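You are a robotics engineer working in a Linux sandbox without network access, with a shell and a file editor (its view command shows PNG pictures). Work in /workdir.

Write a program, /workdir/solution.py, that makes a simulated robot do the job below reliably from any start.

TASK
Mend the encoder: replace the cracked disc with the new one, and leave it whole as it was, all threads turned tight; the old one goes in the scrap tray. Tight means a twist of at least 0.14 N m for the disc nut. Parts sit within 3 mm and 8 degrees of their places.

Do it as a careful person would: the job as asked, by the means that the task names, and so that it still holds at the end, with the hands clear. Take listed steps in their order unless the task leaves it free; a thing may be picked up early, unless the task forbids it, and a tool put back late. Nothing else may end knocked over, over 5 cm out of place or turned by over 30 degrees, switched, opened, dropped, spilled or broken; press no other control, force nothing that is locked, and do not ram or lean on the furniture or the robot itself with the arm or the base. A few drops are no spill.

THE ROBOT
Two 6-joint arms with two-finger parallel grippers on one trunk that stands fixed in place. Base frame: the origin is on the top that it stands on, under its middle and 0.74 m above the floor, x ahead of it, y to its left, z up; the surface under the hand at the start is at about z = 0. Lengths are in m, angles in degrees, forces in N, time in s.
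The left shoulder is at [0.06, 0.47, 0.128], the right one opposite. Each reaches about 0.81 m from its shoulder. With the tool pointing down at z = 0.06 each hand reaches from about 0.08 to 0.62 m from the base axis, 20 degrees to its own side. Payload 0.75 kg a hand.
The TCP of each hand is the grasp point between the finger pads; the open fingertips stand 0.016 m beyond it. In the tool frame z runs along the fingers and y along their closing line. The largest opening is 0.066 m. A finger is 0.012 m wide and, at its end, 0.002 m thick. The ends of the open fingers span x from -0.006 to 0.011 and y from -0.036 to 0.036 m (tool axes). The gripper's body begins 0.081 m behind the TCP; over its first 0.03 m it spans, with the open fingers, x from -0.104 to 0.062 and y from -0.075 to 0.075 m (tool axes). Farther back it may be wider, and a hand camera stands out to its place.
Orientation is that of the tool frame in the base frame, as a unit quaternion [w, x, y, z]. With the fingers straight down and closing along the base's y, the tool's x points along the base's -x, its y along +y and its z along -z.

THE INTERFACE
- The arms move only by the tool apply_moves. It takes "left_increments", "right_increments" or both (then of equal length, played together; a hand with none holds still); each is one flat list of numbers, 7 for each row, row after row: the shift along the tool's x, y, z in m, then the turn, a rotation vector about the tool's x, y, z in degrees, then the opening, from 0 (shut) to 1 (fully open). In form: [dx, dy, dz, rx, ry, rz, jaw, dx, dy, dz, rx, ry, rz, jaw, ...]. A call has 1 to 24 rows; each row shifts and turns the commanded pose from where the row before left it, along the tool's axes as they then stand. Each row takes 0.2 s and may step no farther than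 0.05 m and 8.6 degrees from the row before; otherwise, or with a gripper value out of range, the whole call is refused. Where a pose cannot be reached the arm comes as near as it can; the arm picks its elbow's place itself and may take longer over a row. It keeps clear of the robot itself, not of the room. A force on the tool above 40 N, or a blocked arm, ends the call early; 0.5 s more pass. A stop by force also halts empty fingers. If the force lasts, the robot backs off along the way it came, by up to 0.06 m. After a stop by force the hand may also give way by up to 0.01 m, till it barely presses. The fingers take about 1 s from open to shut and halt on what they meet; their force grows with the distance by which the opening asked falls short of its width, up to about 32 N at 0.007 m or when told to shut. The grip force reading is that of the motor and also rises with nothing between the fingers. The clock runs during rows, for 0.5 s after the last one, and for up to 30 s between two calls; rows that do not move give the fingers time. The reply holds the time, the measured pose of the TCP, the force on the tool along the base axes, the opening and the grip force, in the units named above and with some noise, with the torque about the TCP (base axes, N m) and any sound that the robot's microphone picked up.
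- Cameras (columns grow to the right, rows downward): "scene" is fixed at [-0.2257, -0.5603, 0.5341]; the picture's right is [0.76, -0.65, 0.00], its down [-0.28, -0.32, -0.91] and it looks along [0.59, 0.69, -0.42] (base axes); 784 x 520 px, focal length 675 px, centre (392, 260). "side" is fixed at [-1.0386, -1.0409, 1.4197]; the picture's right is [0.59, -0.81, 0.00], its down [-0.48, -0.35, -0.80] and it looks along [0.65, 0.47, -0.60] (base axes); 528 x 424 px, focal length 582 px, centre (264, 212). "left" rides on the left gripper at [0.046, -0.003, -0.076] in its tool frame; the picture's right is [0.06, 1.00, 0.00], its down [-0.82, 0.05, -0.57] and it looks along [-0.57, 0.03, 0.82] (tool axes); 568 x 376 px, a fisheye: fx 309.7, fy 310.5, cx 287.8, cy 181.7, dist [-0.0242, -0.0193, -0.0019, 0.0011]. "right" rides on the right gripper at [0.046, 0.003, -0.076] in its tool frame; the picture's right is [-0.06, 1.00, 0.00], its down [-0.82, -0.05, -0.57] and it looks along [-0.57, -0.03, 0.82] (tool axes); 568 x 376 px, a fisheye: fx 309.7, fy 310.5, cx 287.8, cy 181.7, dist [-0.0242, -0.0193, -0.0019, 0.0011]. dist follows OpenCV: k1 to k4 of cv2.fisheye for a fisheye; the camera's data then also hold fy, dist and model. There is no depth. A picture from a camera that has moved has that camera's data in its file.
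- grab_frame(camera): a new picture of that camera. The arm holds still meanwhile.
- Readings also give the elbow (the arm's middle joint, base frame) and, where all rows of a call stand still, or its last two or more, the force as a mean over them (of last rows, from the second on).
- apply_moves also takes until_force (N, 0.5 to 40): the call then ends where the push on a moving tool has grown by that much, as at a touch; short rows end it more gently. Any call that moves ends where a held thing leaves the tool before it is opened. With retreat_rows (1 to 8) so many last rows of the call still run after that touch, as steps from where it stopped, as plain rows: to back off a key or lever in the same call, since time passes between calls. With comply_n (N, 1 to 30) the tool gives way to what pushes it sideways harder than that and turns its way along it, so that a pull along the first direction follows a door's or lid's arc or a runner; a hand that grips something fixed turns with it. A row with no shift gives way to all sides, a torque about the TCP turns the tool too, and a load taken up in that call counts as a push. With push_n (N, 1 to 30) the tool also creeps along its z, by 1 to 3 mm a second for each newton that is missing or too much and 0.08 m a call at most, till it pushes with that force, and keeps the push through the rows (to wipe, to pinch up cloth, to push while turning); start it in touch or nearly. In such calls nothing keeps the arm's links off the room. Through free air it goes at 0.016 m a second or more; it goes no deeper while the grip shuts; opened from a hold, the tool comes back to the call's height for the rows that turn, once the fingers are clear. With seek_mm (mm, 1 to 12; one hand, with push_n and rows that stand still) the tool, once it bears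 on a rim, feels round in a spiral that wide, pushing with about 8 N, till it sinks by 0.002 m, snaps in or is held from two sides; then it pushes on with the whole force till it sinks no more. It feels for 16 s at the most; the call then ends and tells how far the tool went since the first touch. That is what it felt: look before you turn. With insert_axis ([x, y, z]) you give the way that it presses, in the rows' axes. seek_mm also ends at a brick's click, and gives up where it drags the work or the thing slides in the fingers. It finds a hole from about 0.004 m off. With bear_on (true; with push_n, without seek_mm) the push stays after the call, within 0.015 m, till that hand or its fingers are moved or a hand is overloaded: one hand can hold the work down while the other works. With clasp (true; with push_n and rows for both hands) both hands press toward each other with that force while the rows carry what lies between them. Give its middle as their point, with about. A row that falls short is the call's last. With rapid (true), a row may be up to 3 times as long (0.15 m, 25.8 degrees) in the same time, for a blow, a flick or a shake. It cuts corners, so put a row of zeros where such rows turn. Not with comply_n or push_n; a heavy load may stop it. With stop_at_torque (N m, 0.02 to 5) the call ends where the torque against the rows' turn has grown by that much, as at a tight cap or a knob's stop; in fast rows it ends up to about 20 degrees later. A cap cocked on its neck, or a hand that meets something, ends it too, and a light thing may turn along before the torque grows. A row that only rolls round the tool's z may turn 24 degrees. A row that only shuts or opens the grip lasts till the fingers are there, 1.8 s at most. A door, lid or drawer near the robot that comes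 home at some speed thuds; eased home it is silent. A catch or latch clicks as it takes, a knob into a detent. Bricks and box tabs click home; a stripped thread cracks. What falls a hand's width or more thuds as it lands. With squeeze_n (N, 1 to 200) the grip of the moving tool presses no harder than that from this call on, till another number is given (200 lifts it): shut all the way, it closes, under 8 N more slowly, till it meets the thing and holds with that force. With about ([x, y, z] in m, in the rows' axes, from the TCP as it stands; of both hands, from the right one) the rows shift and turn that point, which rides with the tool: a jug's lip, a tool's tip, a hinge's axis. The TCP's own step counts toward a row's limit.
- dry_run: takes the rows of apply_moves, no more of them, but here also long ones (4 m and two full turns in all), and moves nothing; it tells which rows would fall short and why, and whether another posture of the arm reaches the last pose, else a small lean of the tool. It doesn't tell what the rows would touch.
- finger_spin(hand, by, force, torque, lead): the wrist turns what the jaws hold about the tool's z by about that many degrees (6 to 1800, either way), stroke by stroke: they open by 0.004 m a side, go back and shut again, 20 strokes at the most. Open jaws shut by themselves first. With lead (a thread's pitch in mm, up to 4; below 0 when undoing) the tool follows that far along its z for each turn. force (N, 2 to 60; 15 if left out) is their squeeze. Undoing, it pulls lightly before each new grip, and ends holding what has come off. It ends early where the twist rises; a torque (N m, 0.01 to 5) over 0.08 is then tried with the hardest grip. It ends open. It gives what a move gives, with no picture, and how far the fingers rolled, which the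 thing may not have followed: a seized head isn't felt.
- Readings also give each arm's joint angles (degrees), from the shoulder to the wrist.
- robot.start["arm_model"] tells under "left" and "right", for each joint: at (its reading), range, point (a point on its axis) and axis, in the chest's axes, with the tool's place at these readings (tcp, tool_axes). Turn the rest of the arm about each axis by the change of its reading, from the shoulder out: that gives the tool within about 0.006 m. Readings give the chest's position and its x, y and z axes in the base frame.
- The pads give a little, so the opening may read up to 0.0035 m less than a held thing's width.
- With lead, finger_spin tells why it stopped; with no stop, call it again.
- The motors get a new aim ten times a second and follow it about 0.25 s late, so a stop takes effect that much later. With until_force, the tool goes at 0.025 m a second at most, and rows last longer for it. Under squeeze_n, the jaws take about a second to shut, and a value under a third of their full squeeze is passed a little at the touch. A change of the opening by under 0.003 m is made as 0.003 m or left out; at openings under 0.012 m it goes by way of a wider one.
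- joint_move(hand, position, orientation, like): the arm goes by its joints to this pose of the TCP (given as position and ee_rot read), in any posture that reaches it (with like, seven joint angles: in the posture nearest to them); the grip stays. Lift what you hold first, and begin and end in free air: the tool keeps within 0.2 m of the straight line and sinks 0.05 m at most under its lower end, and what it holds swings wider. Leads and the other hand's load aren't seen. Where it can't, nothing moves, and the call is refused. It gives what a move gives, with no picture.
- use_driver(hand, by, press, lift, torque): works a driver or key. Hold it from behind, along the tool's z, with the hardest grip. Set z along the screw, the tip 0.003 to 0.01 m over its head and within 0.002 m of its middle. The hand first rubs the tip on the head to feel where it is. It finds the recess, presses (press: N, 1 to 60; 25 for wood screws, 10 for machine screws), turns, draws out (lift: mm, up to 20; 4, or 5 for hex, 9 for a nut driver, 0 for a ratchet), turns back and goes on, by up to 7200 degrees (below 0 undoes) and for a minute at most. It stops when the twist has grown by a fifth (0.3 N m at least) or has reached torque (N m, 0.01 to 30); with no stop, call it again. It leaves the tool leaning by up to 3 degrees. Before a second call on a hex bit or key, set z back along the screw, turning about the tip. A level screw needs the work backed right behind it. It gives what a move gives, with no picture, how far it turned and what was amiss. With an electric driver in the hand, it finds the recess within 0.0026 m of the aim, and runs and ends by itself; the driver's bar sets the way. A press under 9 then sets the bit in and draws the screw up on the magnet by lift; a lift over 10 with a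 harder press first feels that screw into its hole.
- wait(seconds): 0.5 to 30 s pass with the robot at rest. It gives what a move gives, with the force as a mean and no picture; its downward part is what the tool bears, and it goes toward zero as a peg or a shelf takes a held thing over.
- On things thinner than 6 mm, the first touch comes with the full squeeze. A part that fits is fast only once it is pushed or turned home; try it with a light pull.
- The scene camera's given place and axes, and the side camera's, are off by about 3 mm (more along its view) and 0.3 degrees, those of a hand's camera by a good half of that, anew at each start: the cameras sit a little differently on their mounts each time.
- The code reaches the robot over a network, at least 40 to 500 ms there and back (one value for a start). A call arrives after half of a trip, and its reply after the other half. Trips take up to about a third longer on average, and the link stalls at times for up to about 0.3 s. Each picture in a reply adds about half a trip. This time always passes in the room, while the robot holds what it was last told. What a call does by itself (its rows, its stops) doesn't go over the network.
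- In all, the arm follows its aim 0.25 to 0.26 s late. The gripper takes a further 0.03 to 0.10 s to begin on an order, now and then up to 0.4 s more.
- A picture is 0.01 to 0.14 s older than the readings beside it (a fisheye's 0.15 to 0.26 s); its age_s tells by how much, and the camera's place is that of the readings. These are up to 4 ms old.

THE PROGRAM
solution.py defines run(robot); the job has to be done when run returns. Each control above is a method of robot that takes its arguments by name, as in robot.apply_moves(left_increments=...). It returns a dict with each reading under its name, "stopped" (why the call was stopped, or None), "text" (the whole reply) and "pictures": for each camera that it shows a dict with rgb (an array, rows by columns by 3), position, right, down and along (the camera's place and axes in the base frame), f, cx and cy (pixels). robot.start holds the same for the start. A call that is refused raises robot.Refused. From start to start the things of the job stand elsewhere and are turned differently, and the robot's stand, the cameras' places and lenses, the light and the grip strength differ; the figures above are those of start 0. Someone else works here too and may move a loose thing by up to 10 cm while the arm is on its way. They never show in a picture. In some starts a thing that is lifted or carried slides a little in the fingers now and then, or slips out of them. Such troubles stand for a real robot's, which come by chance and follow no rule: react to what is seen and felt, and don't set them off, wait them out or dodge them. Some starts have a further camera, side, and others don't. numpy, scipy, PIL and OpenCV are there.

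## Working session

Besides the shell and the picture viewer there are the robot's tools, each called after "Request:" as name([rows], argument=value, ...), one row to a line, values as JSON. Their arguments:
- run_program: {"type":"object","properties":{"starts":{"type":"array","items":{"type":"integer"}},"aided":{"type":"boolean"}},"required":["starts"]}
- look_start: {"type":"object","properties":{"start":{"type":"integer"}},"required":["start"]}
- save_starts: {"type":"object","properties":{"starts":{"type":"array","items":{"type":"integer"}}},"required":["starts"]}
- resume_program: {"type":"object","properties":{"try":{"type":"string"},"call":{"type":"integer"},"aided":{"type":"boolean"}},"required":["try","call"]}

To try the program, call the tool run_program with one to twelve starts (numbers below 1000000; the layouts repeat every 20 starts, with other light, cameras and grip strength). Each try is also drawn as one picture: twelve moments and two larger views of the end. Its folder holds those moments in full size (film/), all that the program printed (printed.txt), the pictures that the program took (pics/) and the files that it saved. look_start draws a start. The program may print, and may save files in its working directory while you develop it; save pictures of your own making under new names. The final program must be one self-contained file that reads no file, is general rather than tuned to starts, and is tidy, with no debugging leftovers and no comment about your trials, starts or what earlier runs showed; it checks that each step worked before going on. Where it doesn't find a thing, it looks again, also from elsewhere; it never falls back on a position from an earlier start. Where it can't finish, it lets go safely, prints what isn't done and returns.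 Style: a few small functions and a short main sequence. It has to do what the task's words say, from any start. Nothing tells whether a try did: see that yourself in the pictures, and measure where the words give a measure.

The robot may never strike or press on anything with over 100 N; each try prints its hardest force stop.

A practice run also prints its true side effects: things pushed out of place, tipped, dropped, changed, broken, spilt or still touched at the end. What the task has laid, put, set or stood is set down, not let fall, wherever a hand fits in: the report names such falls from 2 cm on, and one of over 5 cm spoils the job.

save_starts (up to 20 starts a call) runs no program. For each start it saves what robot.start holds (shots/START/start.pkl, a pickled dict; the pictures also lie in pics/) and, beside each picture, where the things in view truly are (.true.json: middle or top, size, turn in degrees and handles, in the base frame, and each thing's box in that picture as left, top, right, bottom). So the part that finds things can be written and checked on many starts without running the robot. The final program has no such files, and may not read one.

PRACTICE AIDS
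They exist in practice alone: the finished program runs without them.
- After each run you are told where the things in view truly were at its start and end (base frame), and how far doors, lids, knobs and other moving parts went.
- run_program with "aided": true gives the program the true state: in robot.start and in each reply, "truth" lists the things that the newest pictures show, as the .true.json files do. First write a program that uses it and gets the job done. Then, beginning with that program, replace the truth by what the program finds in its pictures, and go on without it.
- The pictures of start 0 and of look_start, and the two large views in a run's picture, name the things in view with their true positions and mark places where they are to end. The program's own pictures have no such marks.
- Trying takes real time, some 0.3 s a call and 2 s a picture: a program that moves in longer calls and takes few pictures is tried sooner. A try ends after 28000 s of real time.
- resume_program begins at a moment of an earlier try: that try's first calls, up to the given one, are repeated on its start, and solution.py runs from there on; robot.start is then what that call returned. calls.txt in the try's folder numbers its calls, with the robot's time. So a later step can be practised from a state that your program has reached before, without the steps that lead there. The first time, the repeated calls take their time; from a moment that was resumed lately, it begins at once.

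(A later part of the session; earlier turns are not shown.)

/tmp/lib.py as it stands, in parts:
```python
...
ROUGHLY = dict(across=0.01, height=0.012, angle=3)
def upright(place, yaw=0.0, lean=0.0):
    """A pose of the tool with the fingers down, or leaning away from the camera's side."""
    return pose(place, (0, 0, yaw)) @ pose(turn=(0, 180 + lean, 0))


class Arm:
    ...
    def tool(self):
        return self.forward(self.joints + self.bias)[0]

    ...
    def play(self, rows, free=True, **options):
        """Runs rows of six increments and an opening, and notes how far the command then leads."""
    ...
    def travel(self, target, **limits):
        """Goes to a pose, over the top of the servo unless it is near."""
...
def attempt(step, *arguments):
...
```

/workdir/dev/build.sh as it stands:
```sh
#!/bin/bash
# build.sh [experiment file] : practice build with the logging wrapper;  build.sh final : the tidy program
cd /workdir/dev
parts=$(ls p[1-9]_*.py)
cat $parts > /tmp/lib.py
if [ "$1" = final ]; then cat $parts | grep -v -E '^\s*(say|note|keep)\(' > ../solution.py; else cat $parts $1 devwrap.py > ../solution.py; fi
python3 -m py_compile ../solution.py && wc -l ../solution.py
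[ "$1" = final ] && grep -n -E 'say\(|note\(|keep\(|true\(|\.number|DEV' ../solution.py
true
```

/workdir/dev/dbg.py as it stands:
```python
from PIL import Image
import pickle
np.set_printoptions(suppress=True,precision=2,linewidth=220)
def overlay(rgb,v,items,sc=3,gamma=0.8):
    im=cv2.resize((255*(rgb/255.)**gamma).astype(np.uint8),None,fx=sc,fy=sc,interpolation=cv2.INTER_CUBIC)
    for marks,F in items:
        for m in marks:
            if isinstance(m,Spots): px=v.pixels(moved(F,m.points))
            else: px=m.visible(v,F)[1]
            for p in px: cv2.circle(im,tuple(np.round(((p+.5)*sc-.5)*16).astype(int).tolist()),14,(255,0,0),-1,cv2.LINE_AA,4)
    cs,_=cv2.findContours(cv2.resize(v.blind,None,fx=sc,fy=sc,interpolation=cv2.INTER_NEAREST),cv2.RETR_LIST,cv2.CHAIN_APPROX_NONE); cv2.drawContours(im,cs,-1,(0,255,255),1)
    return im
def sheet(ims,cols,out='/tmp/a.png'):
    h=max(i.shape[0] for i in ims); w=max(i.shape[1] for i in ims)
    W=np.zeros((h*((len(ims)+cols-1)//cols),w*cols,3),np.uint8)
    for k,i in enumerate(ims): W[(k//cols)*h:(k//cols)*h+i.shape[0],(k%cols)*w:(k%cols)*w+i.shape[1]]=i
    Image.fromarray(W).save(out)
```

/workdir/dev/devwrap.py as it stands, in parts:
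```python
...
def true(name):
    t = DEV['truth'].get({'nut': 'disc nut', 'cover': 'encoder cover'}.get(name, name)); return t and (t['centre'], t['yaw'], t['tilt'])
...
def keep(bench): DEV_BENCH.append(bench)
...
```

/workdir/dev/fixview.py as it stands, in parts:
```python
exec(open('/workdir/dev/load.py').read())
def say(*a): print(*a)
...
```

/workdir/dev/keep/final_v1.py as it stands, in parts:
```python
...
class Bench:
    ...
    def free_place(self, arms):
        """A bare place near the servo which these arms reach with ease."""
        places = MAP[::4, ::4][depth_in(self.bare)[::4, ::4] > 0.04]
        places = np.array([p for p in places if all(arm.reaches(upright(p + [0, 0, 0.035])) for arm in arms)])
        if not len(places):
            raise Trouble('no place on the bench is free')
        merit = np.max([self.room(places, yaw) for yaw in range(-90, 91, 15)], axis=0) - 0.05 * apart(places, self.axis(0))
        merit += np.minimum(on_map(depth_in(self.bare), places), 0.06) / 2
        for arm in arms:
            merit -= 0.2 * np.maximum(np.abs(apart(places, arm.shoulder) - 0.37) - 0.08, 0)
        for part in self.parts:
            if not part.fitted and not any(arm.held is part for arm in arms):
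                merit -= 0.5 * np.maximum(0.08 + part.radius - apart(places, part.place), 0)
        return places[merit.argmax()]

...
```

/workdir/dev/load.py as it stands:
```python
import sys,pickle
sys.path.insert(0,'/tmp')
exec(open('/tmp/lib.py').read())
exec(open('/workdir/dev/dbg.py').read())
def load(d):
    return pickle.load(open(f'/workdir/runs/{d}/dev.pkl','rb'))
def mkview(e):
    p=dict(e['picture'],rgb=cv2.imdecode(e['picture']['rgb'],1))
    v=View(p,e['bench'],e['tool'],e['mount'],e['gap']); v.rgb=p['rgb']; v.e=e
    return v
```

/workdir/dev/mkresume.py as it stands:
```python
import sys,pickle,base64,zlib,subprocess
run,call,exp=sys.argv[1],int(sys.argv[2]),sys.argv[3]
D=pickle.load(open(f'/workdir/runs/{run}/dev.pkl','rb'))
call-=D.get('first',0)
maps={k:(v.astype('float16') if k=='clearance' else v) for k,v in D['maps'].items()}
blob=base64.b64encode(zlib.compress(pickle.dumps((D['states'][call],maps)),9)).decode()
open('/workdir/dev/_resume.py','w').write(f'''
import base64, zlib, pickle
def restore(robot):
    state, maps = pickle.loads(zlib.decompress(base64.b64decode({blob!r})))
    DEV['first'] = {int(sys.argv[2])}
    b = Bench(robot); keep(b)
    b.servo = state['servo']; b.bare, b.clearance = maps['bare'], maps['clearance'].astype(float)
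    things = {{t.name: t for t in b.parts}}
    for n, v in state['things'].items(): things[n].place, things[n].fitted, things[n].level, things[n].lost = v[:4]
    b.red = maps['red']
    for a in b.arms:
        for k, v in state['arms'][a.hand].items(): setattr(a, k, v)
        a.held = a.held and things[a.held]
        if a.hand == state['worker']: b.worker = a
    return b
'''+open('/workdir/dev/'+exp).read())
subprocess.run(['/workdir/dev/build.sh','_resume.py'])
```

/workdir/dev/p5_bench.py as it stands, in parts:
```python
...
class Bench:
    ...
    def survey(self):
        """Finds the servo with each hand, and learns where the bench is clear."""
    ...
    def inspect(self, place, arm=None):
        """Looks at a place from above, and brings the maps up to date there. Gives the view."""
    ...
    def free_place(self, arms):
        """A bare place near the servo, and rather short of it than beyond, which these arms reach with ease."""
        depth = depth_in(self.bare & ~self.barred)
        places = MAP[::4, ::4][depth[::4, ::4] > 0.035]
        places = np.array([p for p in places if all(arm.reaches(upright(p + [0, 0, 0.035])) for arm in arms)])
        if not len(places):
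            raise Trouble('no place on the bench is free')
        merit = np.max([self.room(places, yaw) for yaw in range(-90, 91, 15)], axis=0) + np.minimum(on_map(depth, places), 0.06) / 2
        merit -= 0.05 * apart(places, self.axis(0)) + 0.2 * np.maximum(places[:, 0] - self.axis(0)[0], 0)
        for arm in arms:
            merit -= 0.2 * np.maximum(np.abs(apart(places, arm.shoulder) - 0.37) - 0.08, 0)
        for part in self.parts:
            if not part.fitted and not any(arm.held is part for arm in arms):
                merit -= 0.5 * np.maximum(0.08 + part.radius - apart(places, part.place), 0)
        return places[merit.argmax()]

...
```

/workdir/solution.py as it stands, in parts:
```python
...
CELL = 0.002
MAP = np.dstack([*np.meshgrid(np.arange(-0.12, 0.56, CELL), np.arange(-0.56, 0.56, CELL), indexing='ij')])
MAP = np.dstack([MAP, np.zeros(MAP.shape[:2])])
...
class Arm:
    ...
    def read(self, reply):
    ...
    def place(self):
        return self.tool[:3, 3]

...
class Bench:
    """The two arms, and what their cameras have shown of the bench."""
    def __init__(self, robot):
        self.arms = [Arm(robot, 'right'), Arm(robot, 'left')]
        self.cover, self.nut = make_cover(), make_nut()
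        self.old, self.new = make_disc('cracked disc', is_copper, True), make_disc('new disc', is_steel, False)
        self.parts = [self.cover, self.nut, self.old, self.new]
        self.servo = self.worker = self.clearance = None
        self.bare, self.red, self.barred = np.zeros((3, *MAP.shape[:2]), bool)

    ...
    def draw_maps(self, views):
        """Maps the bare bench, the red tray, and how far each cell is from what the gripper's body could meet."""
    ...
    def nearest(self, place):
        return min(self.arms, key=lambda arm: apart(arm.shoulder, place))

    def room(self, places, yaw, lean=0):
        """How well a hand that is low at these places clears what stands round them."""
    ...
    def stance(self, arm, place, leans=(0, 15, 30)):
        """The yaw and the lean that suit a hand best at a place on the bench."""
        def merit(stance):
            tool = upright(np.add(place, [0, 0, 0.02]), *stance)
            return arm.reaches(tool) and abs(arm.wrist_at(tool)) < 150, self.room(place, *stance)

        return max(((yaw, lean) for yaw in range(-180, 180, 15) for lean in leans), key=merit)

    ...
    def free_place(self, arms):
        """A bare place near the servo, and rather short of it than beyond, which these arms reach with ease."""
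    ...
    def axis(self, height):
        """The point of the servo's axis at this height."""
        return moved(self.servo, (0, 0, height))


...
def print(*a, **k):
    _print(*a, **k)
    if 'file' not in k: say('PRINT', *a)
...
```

```bash
cd /workdir/dev; rm -f _resume.py
sed -i "s/    b.red = maps\['red'\]/    b.red = maps['red']; b.barred = maps.get('barred', b.barred)/" mkresume.py
cat > ptest.py <<'E'
exec(open('/workdir/dev/load.py').read())
def say(*a): pass
def note(*a): pass
class Fake:
    def __init__(s,D): s.start=D['start']
ims=[]
for run in sys.argv[1:]:
    D=load(run); b=Bench(Fake(D)); st=list(D['states'].values())[-1]; b.servo=st['servo']
    k0=min(k for k,s in D['states'].items() if s['worker'])
    vs=[e for e in D['views'] if e['call']<=k0]; n=len(vs)
    views=[mkview(e) for e in vs if any(np.allclose(e['bias'],D['states'][k0]['arms'][h]['bias']) for h in ('left','right'))]
    b.draw_maps(views); b.worker=b.nearest(b.servo[:3,3]); T=D['views'][-1]['truth']
    b.new.place=D['states'][k0]['things']['new disc'][0]
    out=[]
    for part,arms in ((b.cover,[b.worker]),(b.nut,[b.worker]),(b.old,b.arms)):
        part.fitted=False; part.place=b.axis(0); b.worker.held=part
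        part.place=b.free_place(arms); b.worker.held=None; out.append(part.place[:2]*1000)
    print(run,b.worker.hand,b.servo[:2,3]*1000,*out,[(b.stance(b.worker,p.place),round(float(b.room(p.place,*b.stance(b.worker,p.place))),3)) for p in (b.cover,b.nut,b.old)], b.stance(b.nearest(b.new.place),b.new.place))
    im=np.zeros((*b.bare.shape,3),np.uint8); im[b.bare&~b.barred]=(200,200,180); im[b.red]=(220,40,40)
    cs,_=cv2.findContours((b.clearance>0).astype(np.uint8),cv2.RETR_LIST,cv2.CHAIN_APPROX_NONE); cv2.drawContours(im,cs,-1,(0,120,255),1)
    for p,c in zip((b.cover,b.nut,b.old,b.new),((0,0,255),(200,150,0),(150,60,0),(0,200,0))):
        q=((p.place[:2]-MAP[0,0,:2])/CELL).astype(int); cv2.circle(im,(int(q[1]),int(q[0])),int(p.radius/CELL),c,-1)
    im=np.ascontiguousarray(im[::-1,::-1]); cv2.putText(im,run,(5,20),0,.6,(255,255,0),1); ims.append(cv2.resize(im,None,fx=.75,fy=.75,interpolation=cv2.INTER_AREA))
sheet(ims,4)
E
python3 ptest.py 028_start3 028_start11 029_start{6,10,2,4,8,12,14,17,18,19,5,7} 031_start310 026_start16
```

```text
028_start3 left [235.09  28.05] [144. 176.] [ 40. 224.] [136. -72.] [((0, 0), 0.03), ((0, 0), 0.03), ((-30, 0), 0.018)] (0, 0)
028_start11 right [119.17 -72.47] [ 120. -216.] [ -80. -184.] [176.  48.] [((0, 0), 0.029), ((-30, 0), 0.019), ((60, 0), 0.024)] (0, 0)
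029_start6 left [275.22  42.72] [176. 192.] [104. 136.] [136.  48.] [((0, 0), 0.03), ((15, 0), 0.028), ((-75, 0), 0.011)] (-45, 0)
029_start10 left [276.21  91.41] [200. 216.] [ 96. 176.] [272. -56.] [((30, 0), 0.027), ((15, 0), 0.028), ((0, 0), 0.03)] (-75, 0)
029_start2 right [294.16 -94.33] [ 288. -240.] [ 120. -152.] [176.  24.] [((0, 0), 0.03), ((0, 0), 0.03), ((15, 0), 0.028)] (15, 0)
029_start4 right [274.93 -21.41] [ 208. -168.] [ 112. -120.] [144.  72.] [((0, 0), 0.03), ((-15, 0), 0.027), ((30, 0), 0.027)] (0, 0)
029_start8 left [234.18  23.12] [144. 168.] [-48. 184.] [144. -96.] [((0, 0), 0.03), ((30, 0), 0.022), ((-30, 0), 0.027)] (0, 0)
029_start12 right [225.65 -21.4 ] [ 104. -160.] [  16. -224.] [128. 104.] [((-15, 0), 0.028), ((0, 0), 0.03), ((15, 0), 0.028)] (0, 0)
029_start14 left [274.4   30.72] [184. 176.] [ 80. 192.] [144.  16.] [((0, 0), 0.03), ((30, 0), 0.027), ((-75, 0), 0.008)] (-15, 0)
029_start17 right [234.37 -74.22] [ 216. -224.] [ 120. -176.] [144.  56.] [((0, 0), 0.03), ((-30, 0), 0.027), ((15, 0), 0.028)] (0, 0)
029_start18 right [222.23 -72.08] [  96. -168.] [136.  56.] [232.  56.] [((-30, 0), 0.027), ((15, 0), 0.028), ((90, 0), 0.018)] (0, 0)
029_start19 right [271.9  -75.64] [ 264. -224.] [ 296. -328.] [152.  24.] [((0, 0), 0.03), ((0, 0), 0.03), ((30, 0), 0.027)] (-60, 0)
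029_start5 right [281.82 -72.87] [ 112. -176.] [144. -40.] [168.  48.] [((0, 0), 0.03), ((75, 0), 0.017), ((15, 0), 0.028)] (0, 0)
029_start7 right [276.73 -15.44] [ 280. -168.] [ 280. -280.] [160.  72.] [((0, 0), 0.03), ((0, 0), 0.03), ((45, 0), 0.025)] (-15, 0)
031_start310 left [276.74  91.94] [200. 216.] [ 96. 176.] [272. -56.] [((30, 0), 0.027), ((15, 0), 0.028), ((0, 0), 0.03)] (-75, 0)
026_start16 right [130.6  -24.32] [  88. -176.] [  40. -256.] [184.  96.] [((0, 0), 0.03), ((0, 0), 0.03), ((60, 0), 0.024)] (0, 0)
```

View /tmp/a.png

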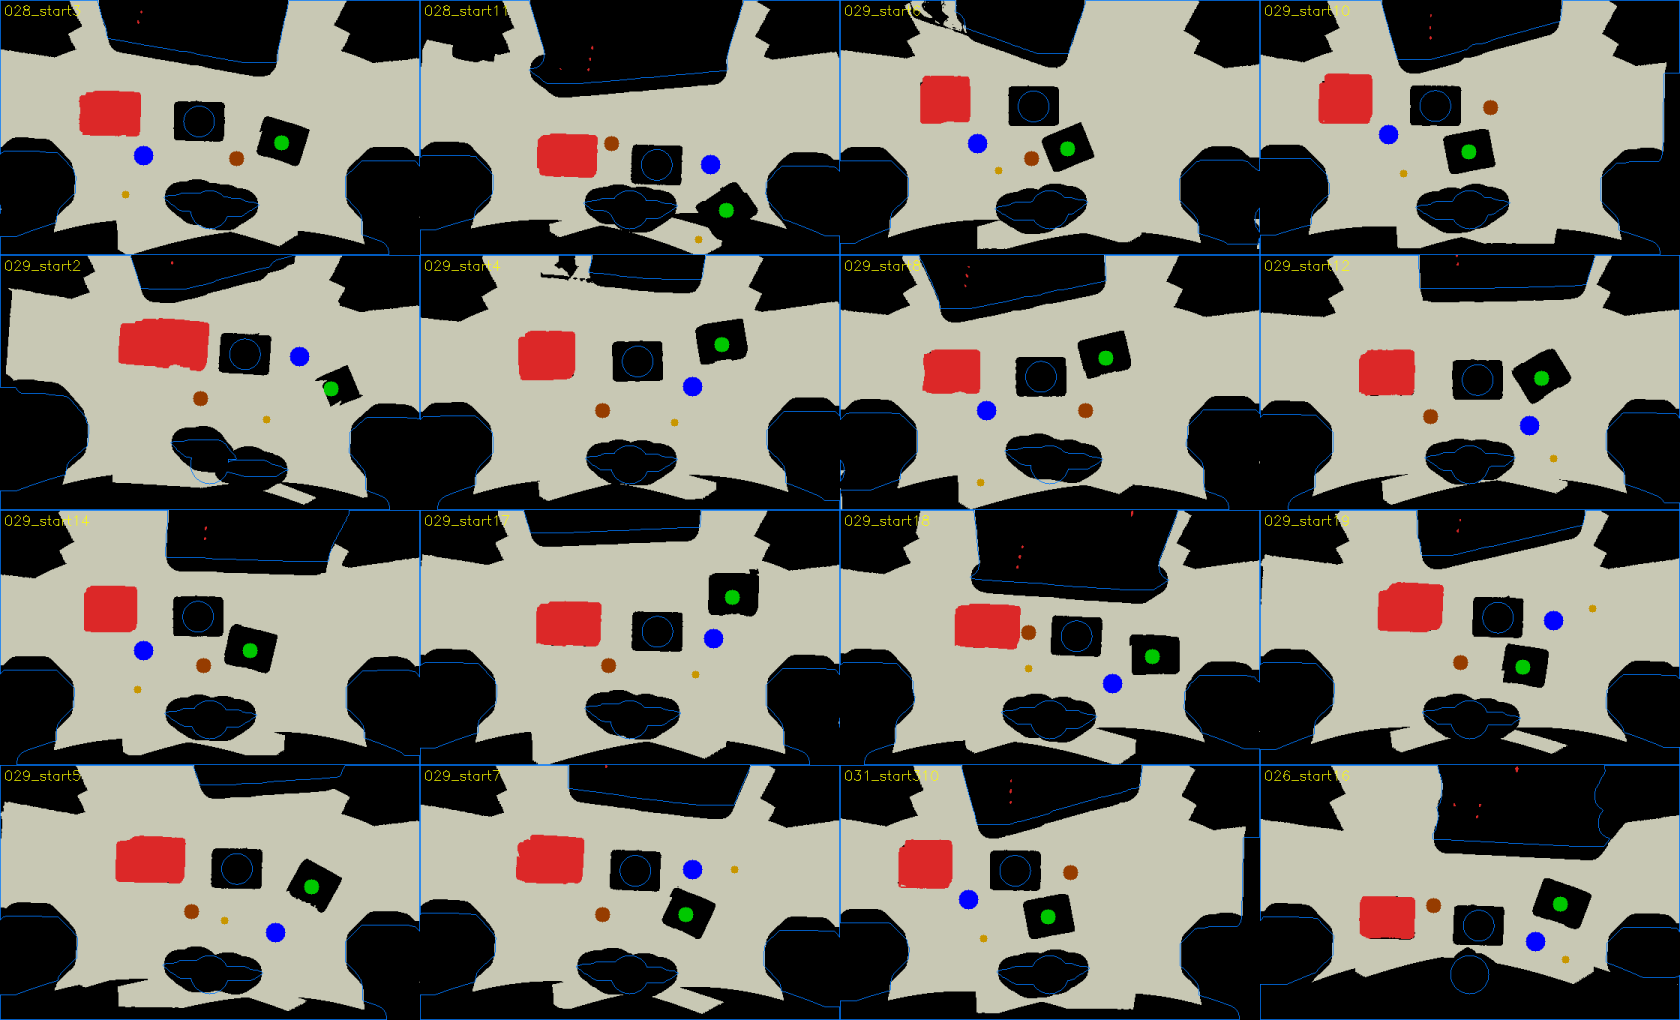

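```bash
cd /workdir/dev && python3 - <<'E'
p=open('p5_bench.py').read()
p=p.replace("0.2 * np.maximum(places[:, 0] - self.axis(0)[0], 0)","0.3 * np.maximum(np.abs(places[:, 0] - 0.15) - 0.12, 0)")
p=p.replace('"""A bare place near the servo, and rather short of it than beyond, which these arms reach with ease."""','"""A bare place near the servo which these arms reach with ease."""')
open('p5_bench.py','w').write(p)
E
cat > e21.py <<'E'
def run(robot):
    b = Bench(robot); keep(b); b.survey(); arm = b.worker; rng = np.random.default_rng()
    for part in (b.cover, b.nut, b.old):
        try:
            for k in range(4):
                attempt(fetch, b, arm, part)
                place = b.free_place([arm]); z = rng.choice([.2, .27]); a = rng.uniform(0, 6.28); d = np.array([np.cos(a), np.sin(a), 0])
                arm.travel(upright(place + [0, 0, z] - d * .09), **ROUGHLY)
                step = arm.tool[:3, :3].T @ d * .04; w = rng.normal(0, 3, 3); o = part.width + .02
                arm.held = None
                arm.play([[*step, *w, 0]] * 1 + [[*step, *w, o]] * 3); arm.opening = o
                part.place, part.lost = arm.place * [1, 1, 0], True
                b.inspect(place, arm); t = true(part.name)
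                print('DROP', part.name, z, np.round((np.array(t[0]) - place) * 1000), t[1:])
                if t[2] > 20: break
            else:
                attempt(park, b, part)
        except Trouble as e: print('TROUBLE', e)
E
./build.sh e21.py
```

```text
1335 ../solution.py
```

Request:
run_program(starts=[1,8,13,17], aided=true)

```text
start 1: the program ran to its end; ended at 262 s after 144 calls; force stops 0; side effects: en nut on the floor; en cover on the floor; en disc old was dropped, not set down; picture: runs/032_start1/film.png
truly, at the start (base frame, m): new disc middle [0.247, -0.22, 0.011], turned -74.0 degrees; encoder cover middle [0.275, -0.02, 0.123], turned -90.0 degrees; scrap top [0.285, 0.21, 0.004], turned -90.0 degrees; leaflet middle [0.488, -0.064, 0.133], turned -95.0 degrees; spares tray middle [0.247, -0.22, 0.01], turned -74.0 degrees; scrap tray middle [0.285, 0.21, 0.01], turned -90.0 degrees
truly, at the end (base frame, m): new disc middle [0.253, -0.24, 0.011], turned -65.0 degrees; encoder cover middle [-3.485, 0.861, -0.713], turned 17.0 degrees; cracked disc middle [0.221, -0.166, 0.007], turned -8.0 degrees; scrap top [0.285, 0.21, 0.004], turned -90.0 degrees; scrap tray middle [0.285, 0.21, 0.01], turned -90.0 degrees; spares tray middle [0.256, -0.244, 0.01], turned -63.0 degrees; leaflet middle [0.488, -0.064, 0.133], turned -95.0 degrees
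DROP cover 0.27 [-1991.    59.  -712.] (-31.0, 90)
DROP nut 0.27 [-359. -282. -676.] (-34.0, 102)
DROP cracked disc 0.2 [-39. -37.   7.] (-88.0, 0)
DROP cracked disc 0.27 [-38. -19.   7.] (-68.0, 0)
DROP cracked disc 0.27 [ 21. -22.   7.] (-8.0, 180)

start 8: the program ran to its end; ended at 523 s after 331 calls; force stops 0; side effects: en disc old was dropped, not set down; picture: runs/032_start8/film.png
truly, at the start (base frame, m): new disc middle [0.277, -0.141, 0.011], turned -76.0 degrees; encoder cover middle [0.225, 0.03, 0.123], turned -90.0 degrees; scrap top [0.235, 0.26, 0.004], turned -90.0 degrees; scrap tray middle [0.235, 0.26, 0.01], turned -90.0 degrees; spares tray middle [0.277, -0.141, 0.01], turned -76.0 degrees; leaflet middle [0.503, 0.084, 0.133], turned -79.0 degrees
truly, at the end (base frame, m): new disc middle [0.277, -0.141, 0.011], turned -76.0 degrees; disc nut middle [0.138, 0.137, 0.011], turned -56.0 degrees; encoder cover middle [0.154, 0.019, 0.026], turned 138.0 degrees; cracked disc middle [0.248, 0.145, 0.011], turned 138.0 degrees; scrap top [0.235, 0.26, 0.004], turned -90.0 degrees; scrap tray middle [0.235, 0.26, 0.01], turned -90.0 degrees; leaflet middle [0.503, 0.084, 0.133], turned -79.0 degrees; spares tray middle [0.277, -0.141, 0.01], turned -76.0 degrees
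DROP cover 0.2 [  10. -149.   26.] (138.0, 173)
DROP nut 0.27 [-14.  73.   7.] (70.0, 0)
DROP nut 0.2 [ 52. -27.   7.] (76.0, 0)
DROP nut 0.2 [ 48. -31.   7.] (5.0, 0)
DROP nut 0.2 [10. -7. 11.] (-56.0, 90)
DROP cracked disc 0.2 [-33. -52.   7.] (-5.0, 0)
DROP cracked disc 0.27 [-39. -38.   7.] (7.0, 0)
DROP cracked disc 0.27 [-50.  -5.   7.] (17.0, 0)
DROP cracked disc 0.27 [-40.   1.  11.] (138.0, 134)

start 13: the program crashed; ended at 383 s after 227 calls; force stops 0; side effects: en disc old is still touched; picture: runs/032_start13/film.png
truly, at the start (base frame, m): new disc middle [0.178, -0.276, 0.011], turned -80.0 degrees; encoder cover middle [0.275, -0.07, 0.123], turned -90.0 degrees; scrap top [0.285, 0.16, 0.004], turned -90.0 degrees; scrap tray middle [0.285, 0.16, 0.01], turned -90.0 degrees; spares tray middle [0.178, -0.276, 0.01], turned -80.0 degrees; leaflet middle [0.529, -0.107, 0.133], turned -83.0 degrees
truly, at the end (base frame, m): new disc middle [0.178, -0.276, 0.011], turned -80.0 degrees; disc nut middle [0.351, -0.063, 0.007], turned 148.0 degrees; encoder cover middle [-0.076, -0.284, 0.028], turned 131.0 degrees; cracked disc middle [0.223, -0.195, 0.191], turned -90.0 degrees; scrap top [0.285, 0.16, 0.004], turned -90.0 degrees; spares tray middle [0.178, -0.276, 0.01], turned -80.0 degrees; scrap tray middle [0.285, 0.16, 0.01], turned -90.0 degrees; leaflet middle [0.529, -0.107, 0.133], turned -83.0 degrees
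DROP cover 0.2 [59. 41. 23.] (-90.0, 0)
DROP cover 0.27 [   9. -158.   43.] (-128.0, 0)
DROP cover 0.27 [-220. -116.   28.] (131.0, 90)
DROP nut 0.2 [-136.   83.    7.] (114.0, 0)
DROP nut 0.27 [ 55. 161.   7.] (148.0, 180)
Traceback (most recent call last):
  File "solution.py", line 1334, in run
    try: _run(Logged(robot))
         ~~~~^^^^^^^^^^^^^^^
  File "solution.py", line 1266, in run
    arm.play([[*step, *w, 0]] * 1 + [[*step, *w, o]] * 3); arm.opening = o
    ~~~~~~~~^^^^^^^^^^^^^^^^^^^^^^^^^^^^^^^^^^^^^^^^^^^^^
  File "solution.py", line 506, in play
    self.read(self.robot.apply_moves(**{self.hand + '_increments': flat}, **options))
              ~~~~~~~~~~~~~~~~~~~~~~^^^^^^^^^^^^^^^^^^^^^^^^^^^^^^^^^^^^^^^^^^^^^^^^
  File "solution.py", line 1290, in call
    snapshot(); r = getattr(s.robot, name)(**kw); s.note(r)
                    ~~~~~~~~~~~~~~~~~~~~~~^^^^^^
Refused: row 1 steps farther than a row can; nothing moved

start 17: the program ran to its end; ended at 484 s after 257 calls; force stops 0; side effects: en disc old is still touched; en disc old was dropped, not set down; picture: runs/032_start17/film.png
truly, at the start (base frame, m): new disc middle [0.321, -0.267, 0.011], turned -90.0 degrees; encoder cover middle [0.225, -0.07, 0.123], turned -90.0 degrees; scrap top [0.235, 0.16, 0.004], turned -90.0 degrees; spares tray middle [0.321, -0.267, 0.01], turned -90.0 degrees; calculator middle [0.555, 0.4, 0.01], turned -99.0 degrees; leaflet middle [0.551, 0.044, 0.133], turned -87.0 degrees
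truly, at the end (base frame, m): new disc middle [0.321, -0.268, 0.011], turned -90.0 degrees; disc nut middle [0.024, -0.157, 0.007], turned 76.0 degrees; encoder cover middle [0.208, -0.254, 0.023], turned 91.0 degrees; cracked disc middle [0.17, 0.399, 0.022], turned 101.0 degrees; scrap top [0.235, 0.16, 0.004], turned -90.0 degrees; scrap tray middle [0.235, 0.16, 0.01], turned -90.0 degrees; calculator middle [0.555, 0.4, 0.01], turned -99.0 degrees
DROP cover 0.2 [ -8. -29.  23.] (91.0, 180)
DROP nut 0.27 [-80.  11.   7.] (76.0, 0)
Once more, as the nut is not where it was.
Once more, as the nut is not where it was.
Once more, as the nut is not where it was.
Once more, as the nut is not where it was.
TROUBLE the nut is not where it was
DROP cracked disc 0.2 [  2. -58.   7.] (-111.0, 0)
DROP cracked disc 0.2 [-41. -72.   7.] (-123.0, 0)
DROP cracked disc 0.2 [-53. -50.   7.] (-178.0, 0)
DROP cracked disc 0.2 [ 10. 343.  22.] (101.0, 71)
```

```bash
cd /workdir/dev; cat build.sh; wc -l p[1-9]_*.py
```

```text
#!/bin/bash
# build.sh [experiment file] : practice build with the logging wrapper;  build.sh final : the tidy program
cd /workdir/dev
parts=$(ls p[1-9]_*.py)
cat $parts > /tmp/lib.py
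if [ "$1" = final ]; then cat $parts | grep -v -E '^\s*(say|note|keep)\(' > ../solution.py; else cat $parts $1 devwrap.py > ../solution.py; fi
python3 -m py_compile ../solution.py && wc -l ../solution.py
[ "$1" = final ] && grep -n -E 'say\(|note\(|keep\(|true\(|\.number|DEV' ../solution.py
true
   62 p1_geom.py
  222 p2_view.py
   91 p3_models.py
  280 p4_arm.py
  279 p5_bench.py
  321 p6_job.py
 1255 total
```

```bash
cd /workdir/dev; cat p1_geom.py p2_view.py p3_models.py
```

```text
"""Replaces the cracked disc of a servo encoder.

The arms are soft and read their pose some degrees wrong, so each precise step is measured with the
hand camera against a model of the servo. Lengths are in m and angles in degrees. A pose is a 4 x 4
matrix, and the origin of a part is the middle of its underside.
"""
from itertools import chain

import cv2
import numpy as np
from scipy.ndimage import map_coordinates
from scipy.spatial.transform import Rotation


class Trouble(Exception):
    """A step can't be done."""


class Mishap(Trouble):
    """A step went wrong and may be tried again."""


# ---------------------------------------------------------------- geometry

def pose(place=(0, 0, 0), turn=(0, 0, 0)):
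    """The pose at a place, turned by a rotation vector."""
    out = np.eye(4)
    out[:3, :3] = Rotation.from_rotvec(turn, degrees=True).as_matrix()
    out[:3, 3] = place
    return out


def moved(frame, points):
    return np.asarray(points, float) @ frame[:3, :3].T + frame[:3, 3]


def turn_of(matrix):
    return Rotation.from_matrix(matrix[:3, :3]).as_rotvec(degrees=True)


def tilt_of(frame):
    """The angle between a frame's z and straight up."""
    return np.degrees(np.arccos(np.clip(frame[2, 2], -1, 1)))


def yaw_of(tool):
    return np.degrees(np.arctan2(-tool[0, 1], tool[1, 1]))


def ring(radius, z, count=48):
    angles = np.linspace(0, 2 * np.pi, count, endpoint=False)
    return np.c_[radius * np.cos(angles), radius * np.sin(angles), np.full(count, z)]


def drum(radius, low, high, bevel=0.0):
    return np.vstack([ring(radius, low), ring(radius, high - bevel), ring(radius - bevel, high)])


def block(half_x, half_y, low, high, corner=0.0, bevel=0.0):
    round_ = drum(corner + 1e-6, low, high, bevel)
    return round_ + np.sign(round_ + [1e-9, 1e-9, 0]) * [half_x - corner, half_y - corner, 0]


# ---------------------------------------------------------------- pictures

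CELL = 0.002
MAP = np.dstack([*np.meshgrid(np.arange(-0.12, 0.56, CELL), np.arange(-0.56, 0.56, CELL), indexing='ij')])
MAP = np.dstack([MAP, np.zeros(MAP.shape[:2])])
FINGER = np.array([[0.0085, 0, 0.016], [-0.002, 0, 0.016], [0.0085, 0.0025, 0.016], [-0.016, 0, -0.055],
                   [0.0145, 0.03, -0.015], [0.024, 0.05, -0.045], [-0.016, 0.05, -0.06], [0.026, 0, -0.045]])


def colours_of(rgb):
    """Brightness, blue against yellow, and red against green."""
    r, g, b = np.moveaxis(rgb, -1, 0)
    return np.stack([(r + g + b) / 3, b - (r + g) / 2, r - g], axis=-1)


def bench_colour(pictures):
    """The commonest bright colour at the top of some pictures, where they show the bench."""
    pixels = np.vstack([cv2.blur(p['rgb'].astype(np.float32), (3, 3))[:100, 60:-60].reshape(-1, 3) for p in pictures])
    pixels = pixels[pixels.sum(axis=1) > np.percentile(pixels.sum(axis=1), 35)]
    colour = np.median(pixels, axis=0)
    for width in (0.08, 0.04, 0.04):
        light, blue, red = colours_of(pixels / colour).T
        colour = np.median(pixels[np.hypot(blue, red) < width * light], axis=0)
    return colour


def camera_pose(picture):
    out = pose(picture['position'])
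    out[:3, :3] = Rotation.from_matrix(np.c_[picture['right'], picture['down'], picture['along']]).as_matrix()
    return out


class View:
    """A hand camera's picture, with its colours taken relative to the bench's."""

    def __init__(self, picture, bench, tool, mount, gap):
        rgb = cv2.GaussianBlur(picture['rgb'].astype(np.float32), (0, 0), 0.7)
        relative = rgb / np.float32(bench)
        clipped = np.clip((rgb - 240) / 10, 0, 1)
        self.colours = colours_of(relative + clipped * (relative.max(axis=2, keepdims=True) - relative))
        self.focal = np.array([picture['f'], picture['fy']])
        self.centre = np.array([picture['cx'], picture['cy']]) - 0.5
        self.dist = np.r_[np.asarray(picture['dist'])[::-1], 1.0]
        self.mount, self.gap = mount, gap
        self.set_tool(tool)
        self.blind = cv2.dilate((picture['rgb'].max(axis=2) < 6).astype(np.uint8), np.ones((7, 7)))
        self.fingers = self.masked([moved(tool, (FINGER + [0, gap / 2, 0]) * [1, side, 1]) for side in (1, -1)])

    def hide(self, bodies):
        self.blind = self.masked(bodies, 5)

    def set_tool(self, tool):
        self.tool, self.frame = tool, tool @ self.mount

    def pixels(self, points):
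        x = (points - self.frame[:3, 3]) @ self.frame[:3, :3]
        off = np.hypot(x[..., 0], x[..., 1]) + 1e-12
        angle = np.minimum(np.arctan2(off, x[..., 2]), 1.4)
        return x[..., :2] * (angle * np.polyval(self.dist, angle ** 2) / off)[..., None] * self.focal + self.centre

    def on_level(self, pixel, z):
        """Where a pixel's ray meets the level z."""
        flat = (np.asarray(pixel) - self.centre) / self.focal
        angle = off = np.linalg.norm(flat) + 1e-12
        for _ in range(10):
            angle = off / np.polyval(self.dist, angle ** 2)
        ray = self.frame[:3, :3] @ np.r_[flat * np.sin(angle) / off, np.cos(angle)]
        return self.frame[:3, 3] + ray * (z - self.frame[2, 3]) / min(ray[2], -1e-3)

    def sample(self, image, pixels):
        return map_coordinates(image, [pixels[..., 1], pixels[..., 0]], order=1, mode='nearest')

    def shows(self, points, pixels, behind=(), margin=3):
        """Which points are in the picture, and hidden neither by the fingers nor by these bodies."""
        height, width = self.blind.shape
        u, v = np.round(pixels[..., 0]).astype(int), np.round(pixels[..., 1]).astype(int)
        inside = (u > 2) & (u < width - 3) & (v > 2) & (v < height - 3)
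        u, v = u.clip(0, width - 1), v.clip(0, height - 1)
        between = np.abs((points - self.tool[:3, 3]) @ self.tool[:3, 1]) < self.gap / 2 + 0.001
        return inside & (self.masked(behind, margin)[v, u] == 0) & (between | (self.fingers[v, u] == 0))

    def outline(self, body):
        """Points along the outline of a convex body, a few pixels apart."""
        rays = body - self.frame[:3, 3]
        ahead = rays.mean(axis=0) / np.linalg.norm(rays.mean(axis=0))
        side = np.cross(ahead, self.frame[:3, 1])
        flat = np.c_[rays @ side, rays @ np.cross(ahead, side)] / np.maximum(rays @ ahead, 1e-3)[:, None]
        corners = body[cv2.convexHull(flat.astype(np.float32), returnPoints=False)[:, 0]]
        return self.trace(np.vstack([corners, corners[:1]]))

    def trace(self, line):
        run = np.r_[0, np.cumsum(np.linalg.norm(np.diff(self.pixels(line), axis=0), axis=1))]
        steps = np.linspace(0, run[-1], max(12, int(run[-1] / 3)), endpoint=False)
        return np.stack([np.interp(steps, run, line[:, k]) for k in range(3)], axis=1)

    def from_above(self, z, behind=()):
        """Brightness and the two tints on the MAP's cells at the level z, and which cells are in sight."""
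        points = MAP + [0, 0, z]
        pixels = self.pixels(points).astype(np.float32)
        light, blue, red = np.moveaxis(cv2.remap(cv2.blur(self.colours, (2, 2)), pixels, None, cv2.INTER_LINEAR), -1, 0)
        steep = np.linalg.norm(points - self.frame[:3, 3], axis=-1) < 1.7 * (self.frame[2, 3] - z)
        return light, blue / (light + 0.03), red / (light + 0.03), steep & self.shows(points, pixels, behind, 6)

    def masked(self, bodies, margin=3):
        """The blind mask with what these convex bodies hide added to it."""
        mask = self.blind.copy()
        for body in bodies:
            polygon = [np.round(self.pixels(self.outline(body))).astype(np.int32)]
            cv2.fillPoly(mask, polygon, 1)
            cv2.polylines(mask, polygon, True, 1, 2 * margin)
        return mask


class Edge:
    """The outline of a convex body, or an open line, with a colour that is higher inside.

    The colour is given by weights on the three of colours_of; without one, any change counts.
    """

    def __init__(self, body, colour=None, step=0.05, behind=(), noise=2.0, closed=True):
        self.body, self.colour, self.step = np.asarray(body, float), colour, step
        self.behind, self.noise, self.closed = behind, noise, closed

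    def visible(self, view, frame):
        """The points that are in sight, their pixels and their inward normals."""
        body = moved(frame, self.body)
        points = view.outline(body) if self.closed else view.trace(body)
        pixels = view.pixels(points)
        along = np.gradient(pixels, axis=0)
        normals = along[:, ::-1] * [-1, 1] / (np.linalg.norm(along, axis=1, keepdims=True) + 1e-9)
        normals *= np.sign(np.sum(normals * (pixels.mean(axis=0) - pixels)))
        keep = view.shows(points, pixels, [moved(frame, b) for b in self.behind])
        return points[keep], pixels[keep], normals[keep]

    def rise(self, view, pixels, normals, reach):
        """How much the colour rises across the pixels, in steps of the brightness round them."""
        change = np.stack([view.sample(view.colours[..., k], pixels + reach * normals)
                           - view.sample(view.colours[..., k], pixels - reach * normals) for k in range(3)], axis=-1)
        step = self.step * (0.1 + view.sample(view.colours[..., 0], pixels).mean(axis=-1, keepdims=True))
        if self.colour is None:
            return np.linalg.norm(change * [1, 2, 2], axis=-1) / step
        return change @ np.asarray(self.colour, float) / step

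    def match(self, view, frame, span):
        """The points in sight, where the picture has them, along which normals, and whether it has."""
        points, pixels, normals = self.visible(view, frame)
        offsets = np.arange(-span - 0.5, span + 0.6, 0.5)
        rise = self.rise(view, pixels[:, None] + offsets[:, None] * normals[:, None], normals[:, None], 1.0)
        peaks = (rise[:, 1:-1] >= rise[:, :-2]) & (rise[:, 1:-1] > rise[:, 2:])
        merit = np.where(peaks, rise[:, 1:-1], 0) * np.exp(-0.5 * (offsets[1:-1] / span) ** 2)
        best, rows = merit.argmax(axis=1) + 1, np.arange(len(points))
        before, peak, after = rise[rows, best - 1], rise[rows, best], rise[rows, best + 1]
        shift = offsets[best] + 0.25 * np.clip((before - after) / (before - 2 * peak + after - 1e-9), -1, 1)
        return points, pixels + shift[:, None] * normals, normals, peaks[rows, best - 1] & (peak > 1)


class Spots:
    """Small dark spots."""

    def __init__(self, points, behind, noise=0.35):
        self.points, self.behind, self.noise = np.asarray(points, float), behind, noise

    def match(self, view, frame, span):
        points = moved(frame, self.points)
        points = points[view.shows(points, view.pixels(points), [moved(frame, b) for b in self.behind], 6)]
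        light = np.log(view.colours[..., 0] + 0.05)
        dark = cv2.GaussianBlur(light, (0, 0), 2.4) - cv2.GaussianBlur(light, (0, 0), 1.2)
        steps = np.arange(-span - 1, span + 1.1, 0.25)
        grid = np.stack(np.meshgrid(steps, steps), axis=-1).reshape(-1, 2)
        around = view.pixels(points)[:, None] + grid
        depth = view.sample(dark, around)
        weights = np.maximum(depth - 0.7 * depth.max(axis=1, keepdims=True), 0) + 1e-12
        found = np.sum(around * weights[..., None], axis=1) / weights.sum(axis=1, keepdims=True)
        seen = (depth.max(axis=1) > 0.02) & (np.abs(grid[depth.argmax(axis=1)]).max(axis=1) < span + 0.8)
        return (np.repeat(points, 2, axis=0), np.repeat(found, 2, axis=0),
                np.tile(np.eye(2), (len(points), 1)), np.repeat(seen, 2))


def about(pivot, change):
    """A small motion: a shift, and a turn about the pivot."""
    return pose(pivot + change[:3], change[3:]) @ pose(-pivot)


def fit(view, marks, frame, spread, spans=(6, 3, 2), pivot=(0, 0, 0)):
    """Moves a model from its expected pose onto the picture.

    spread says by how much each of the six coordinates may be off. Gives the pose and, for each
    mark, the share of its visible points that agree with the picture.
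    """
    pivot, spread, change = moved(frame, pivot), np.asarray(spread, float), np.zeros(6)
    for span in spans:
        found = [mark.match(view, about(pivot, change * spread) @ frame, span) for mark in marks]
        points, targets, normals, seen = (np.concatenate(column) for column in zip(*found))
        points = moved(np.linalg.inv(about(pivot, change * spread)), points)
        noise = np.concatenate([np.full(len(f[0]), mark.noise) for mark, f in zip(marks, found)])

        def misses(c):
            return np.sum((view.pixels(moved(about(pivot, c * spread), points)) - targets) * normals, axis=1)

        for _ in range(4):
            miss = misses(change)
            slopes = np.stack([(misses(change + 1e-3 * unit) - miss) / 1e-3 for unit in np.eye(6)], axis=1)
            weights = seen / noise ** 2 / (1 + (miss / (0.4 * span)) ** 2)
            change -= np.linalg.solve(slopes.T * weights @ slopes + np.eye(6), slopes.T @ (weights * miss) + change)
    agree = np.split(seen & (np.abs(misses(change)) < 1.2), np.cumsum([len(f[0]) for f in found])[:-1])
    return about(pivot, change * spread) @ frame, [a.mean() if len(a) else 0.0 for a in agree]


def search(view, marks, frame, motions, reach=2.0):
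    """The pose, out of the expected one moved by each motion, whose edges suit the picture best."""
    score = np.zeros(len(motions))
    for mark in marks:
        points, pixels, normals = mark.visible(view, frame)
        if len(points) > 5:
            keep = slice(None, None, 1 + len(points) // 40)
            points = np.einsum('mij,nj->mni', motions[:, :3, :3], points[keep]) + motions[:, None, :3, 3]
            pixels = view.pixels(points)
            rise = np.clip(mark.rise(view, pixels, normals[keep], reach), 0, 3)
            score += np.mean(rise * view.shows(points, pixels), axis=1)
    return motions[score.argmax()] @ frame, score.max()


# ---------------------------------------------------------------- the servo and its parts

FINGERTIP = np.array([[0.0093, 0.012, 0.004], [0.0082, 0.002, 0.016], [0.0082, 0, 0.016],
                      [-0.0017, 0, 0.016], [-0.0038, 0, 0.004]])
MOTOR = block(0.028, 0.028, 0.0402, 0.1, 0.003, 0.0025)
PLATE = block(0.0446, 0.0596, 0, 0.006)
SCREWS = [(x, y, 0.0073) for x in (-0.0361, 0.0361) for y in (-0.0512, 0.0512)]
SHAFT_TOP = 0.135
PITCH = 0.001
TIGHT = 0.14


def within(value, low, high, soft=0.06):
    return np.clip(np.minimum(value - low, high - value) / soft + 0.5, 0, 1)


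def is_red(light, blue, red):
    return within(red, 0.4, 9)


def is_green(light, blue, red):
    return within(red, -9, -0.2) * within(blue, -9, 0.25)


def is_bench(light, blue, red):
    return within(blue, -0.07, 0.05, 0.03) * within(red, -0.06, 0.06, 0.03) * within(light, 0.42, 9)


def is_ground(*tints):
    return np.minimum(is_bench(*tints) + is_red(*tints) + is_green(*tints), 1)


def is_blue(light, blue, red):
    return within(blue, 0.3, 9)


def is_brass(light, blue, red):
    return within(blue, -9, -0.4) * within(red, -0.05, 0.4)


def is_copper(light, blue, red):
    return within(blue, -0.42, -0.1) * within(red, 0.1, 0.4)


def is_steel(light, blue, red):
    grain = cv2.blur(np.abs(light - cv2.blur(light, (5, 5))), (3, 3)) / (light + 0.1)
    return np.maximum(within(blue, 0.04, 9, 0.04), within(grain, 0.04, 9, 0.04)) * within(red, -0.18, 0.1) * within(blue, -0.1, 0.3)


class Part:
    """A round part of the encoder, and where it was last known to be.

    width is the fingers' gap on it and grip the TCP's height over its underside. Its underside
    meets the servo at the height mouth, and is home at the height seat.
    """

    def __init__(self, name, bodies, marks, tint, width, grip, squeeze, mouth, seat, fitted=True):
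        self.name, self.bodies, self.marks, self.tint = name, bodies, marks, tint
        self.radius, self.height = np.vstack(bodies).max(axis=0)[1:]
        self.width, self.grip, self.squeeze, self.mouth, self.seat = width, grip, squeeze, mouth, seat
        self.fitted, self.level = fitted, seat
        self.place, self.lost = None, not fitted


def make_cover():
    body = drum(0.02745, 0, 0.046, 0.0003)
    return Part('cover', [body], [Edge(body, (0, 1, -1), 0.1)], is_blue, 0.054, 0.036, 20, 0.108, 0.1)


def make_nut():
    marks = [Edge(drum(0.01086, 0.0045, 0.014)), Edge(ring(0.0034, 0.014)), Edge(ring(0.0108, 0.014))]
    return Part('nut', [drum(0.01086, 0, 0.014)], marks, is_brass, 0.0207, 0.0195, 200, SHAFT_TOP, 0.127)


def make_disc(name, tint, fitted):
    plate, hub = drum(0.02125, 0, 0.0012), drum(0.009, 0.0012, 0.014)
    marks = [Edge(plate, None, 0.06, [hub]), Edge(ring(0.00462, 0.014), None, 0.06),
             Edge(ring(0.0091, 0.0137), None, 0.04), Edge(ring(0.014, 0.0012), (1, 0, 0), 0.04, [hub], 4.0)]
    return Part(name, [plate, hub], marks, tint, 0.017, 0.021, 25, SHAFT_TOP, 0.113, fitted)


def servo_marks(cover_on):
    if cover_on:
        top = [drum(0.02745, 0.1, 0.146, 0.0003)]
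    else:
        top = [drum(0.022, 0.105, 0.116), drum(0.012, 0.116, 0.149)]
    marks = [Edge(MOTOR, (-1, 0, 0), 0.1, top), Edge(PLATE, (0, 1, 0), 0.02, [MOTOR] + top, 3.0),
             Spots(SCREWS, [MOTOR] + top)]
    return marks + [Edge(top[0], (0, 1, -1), 0.1)] * cover_on
```

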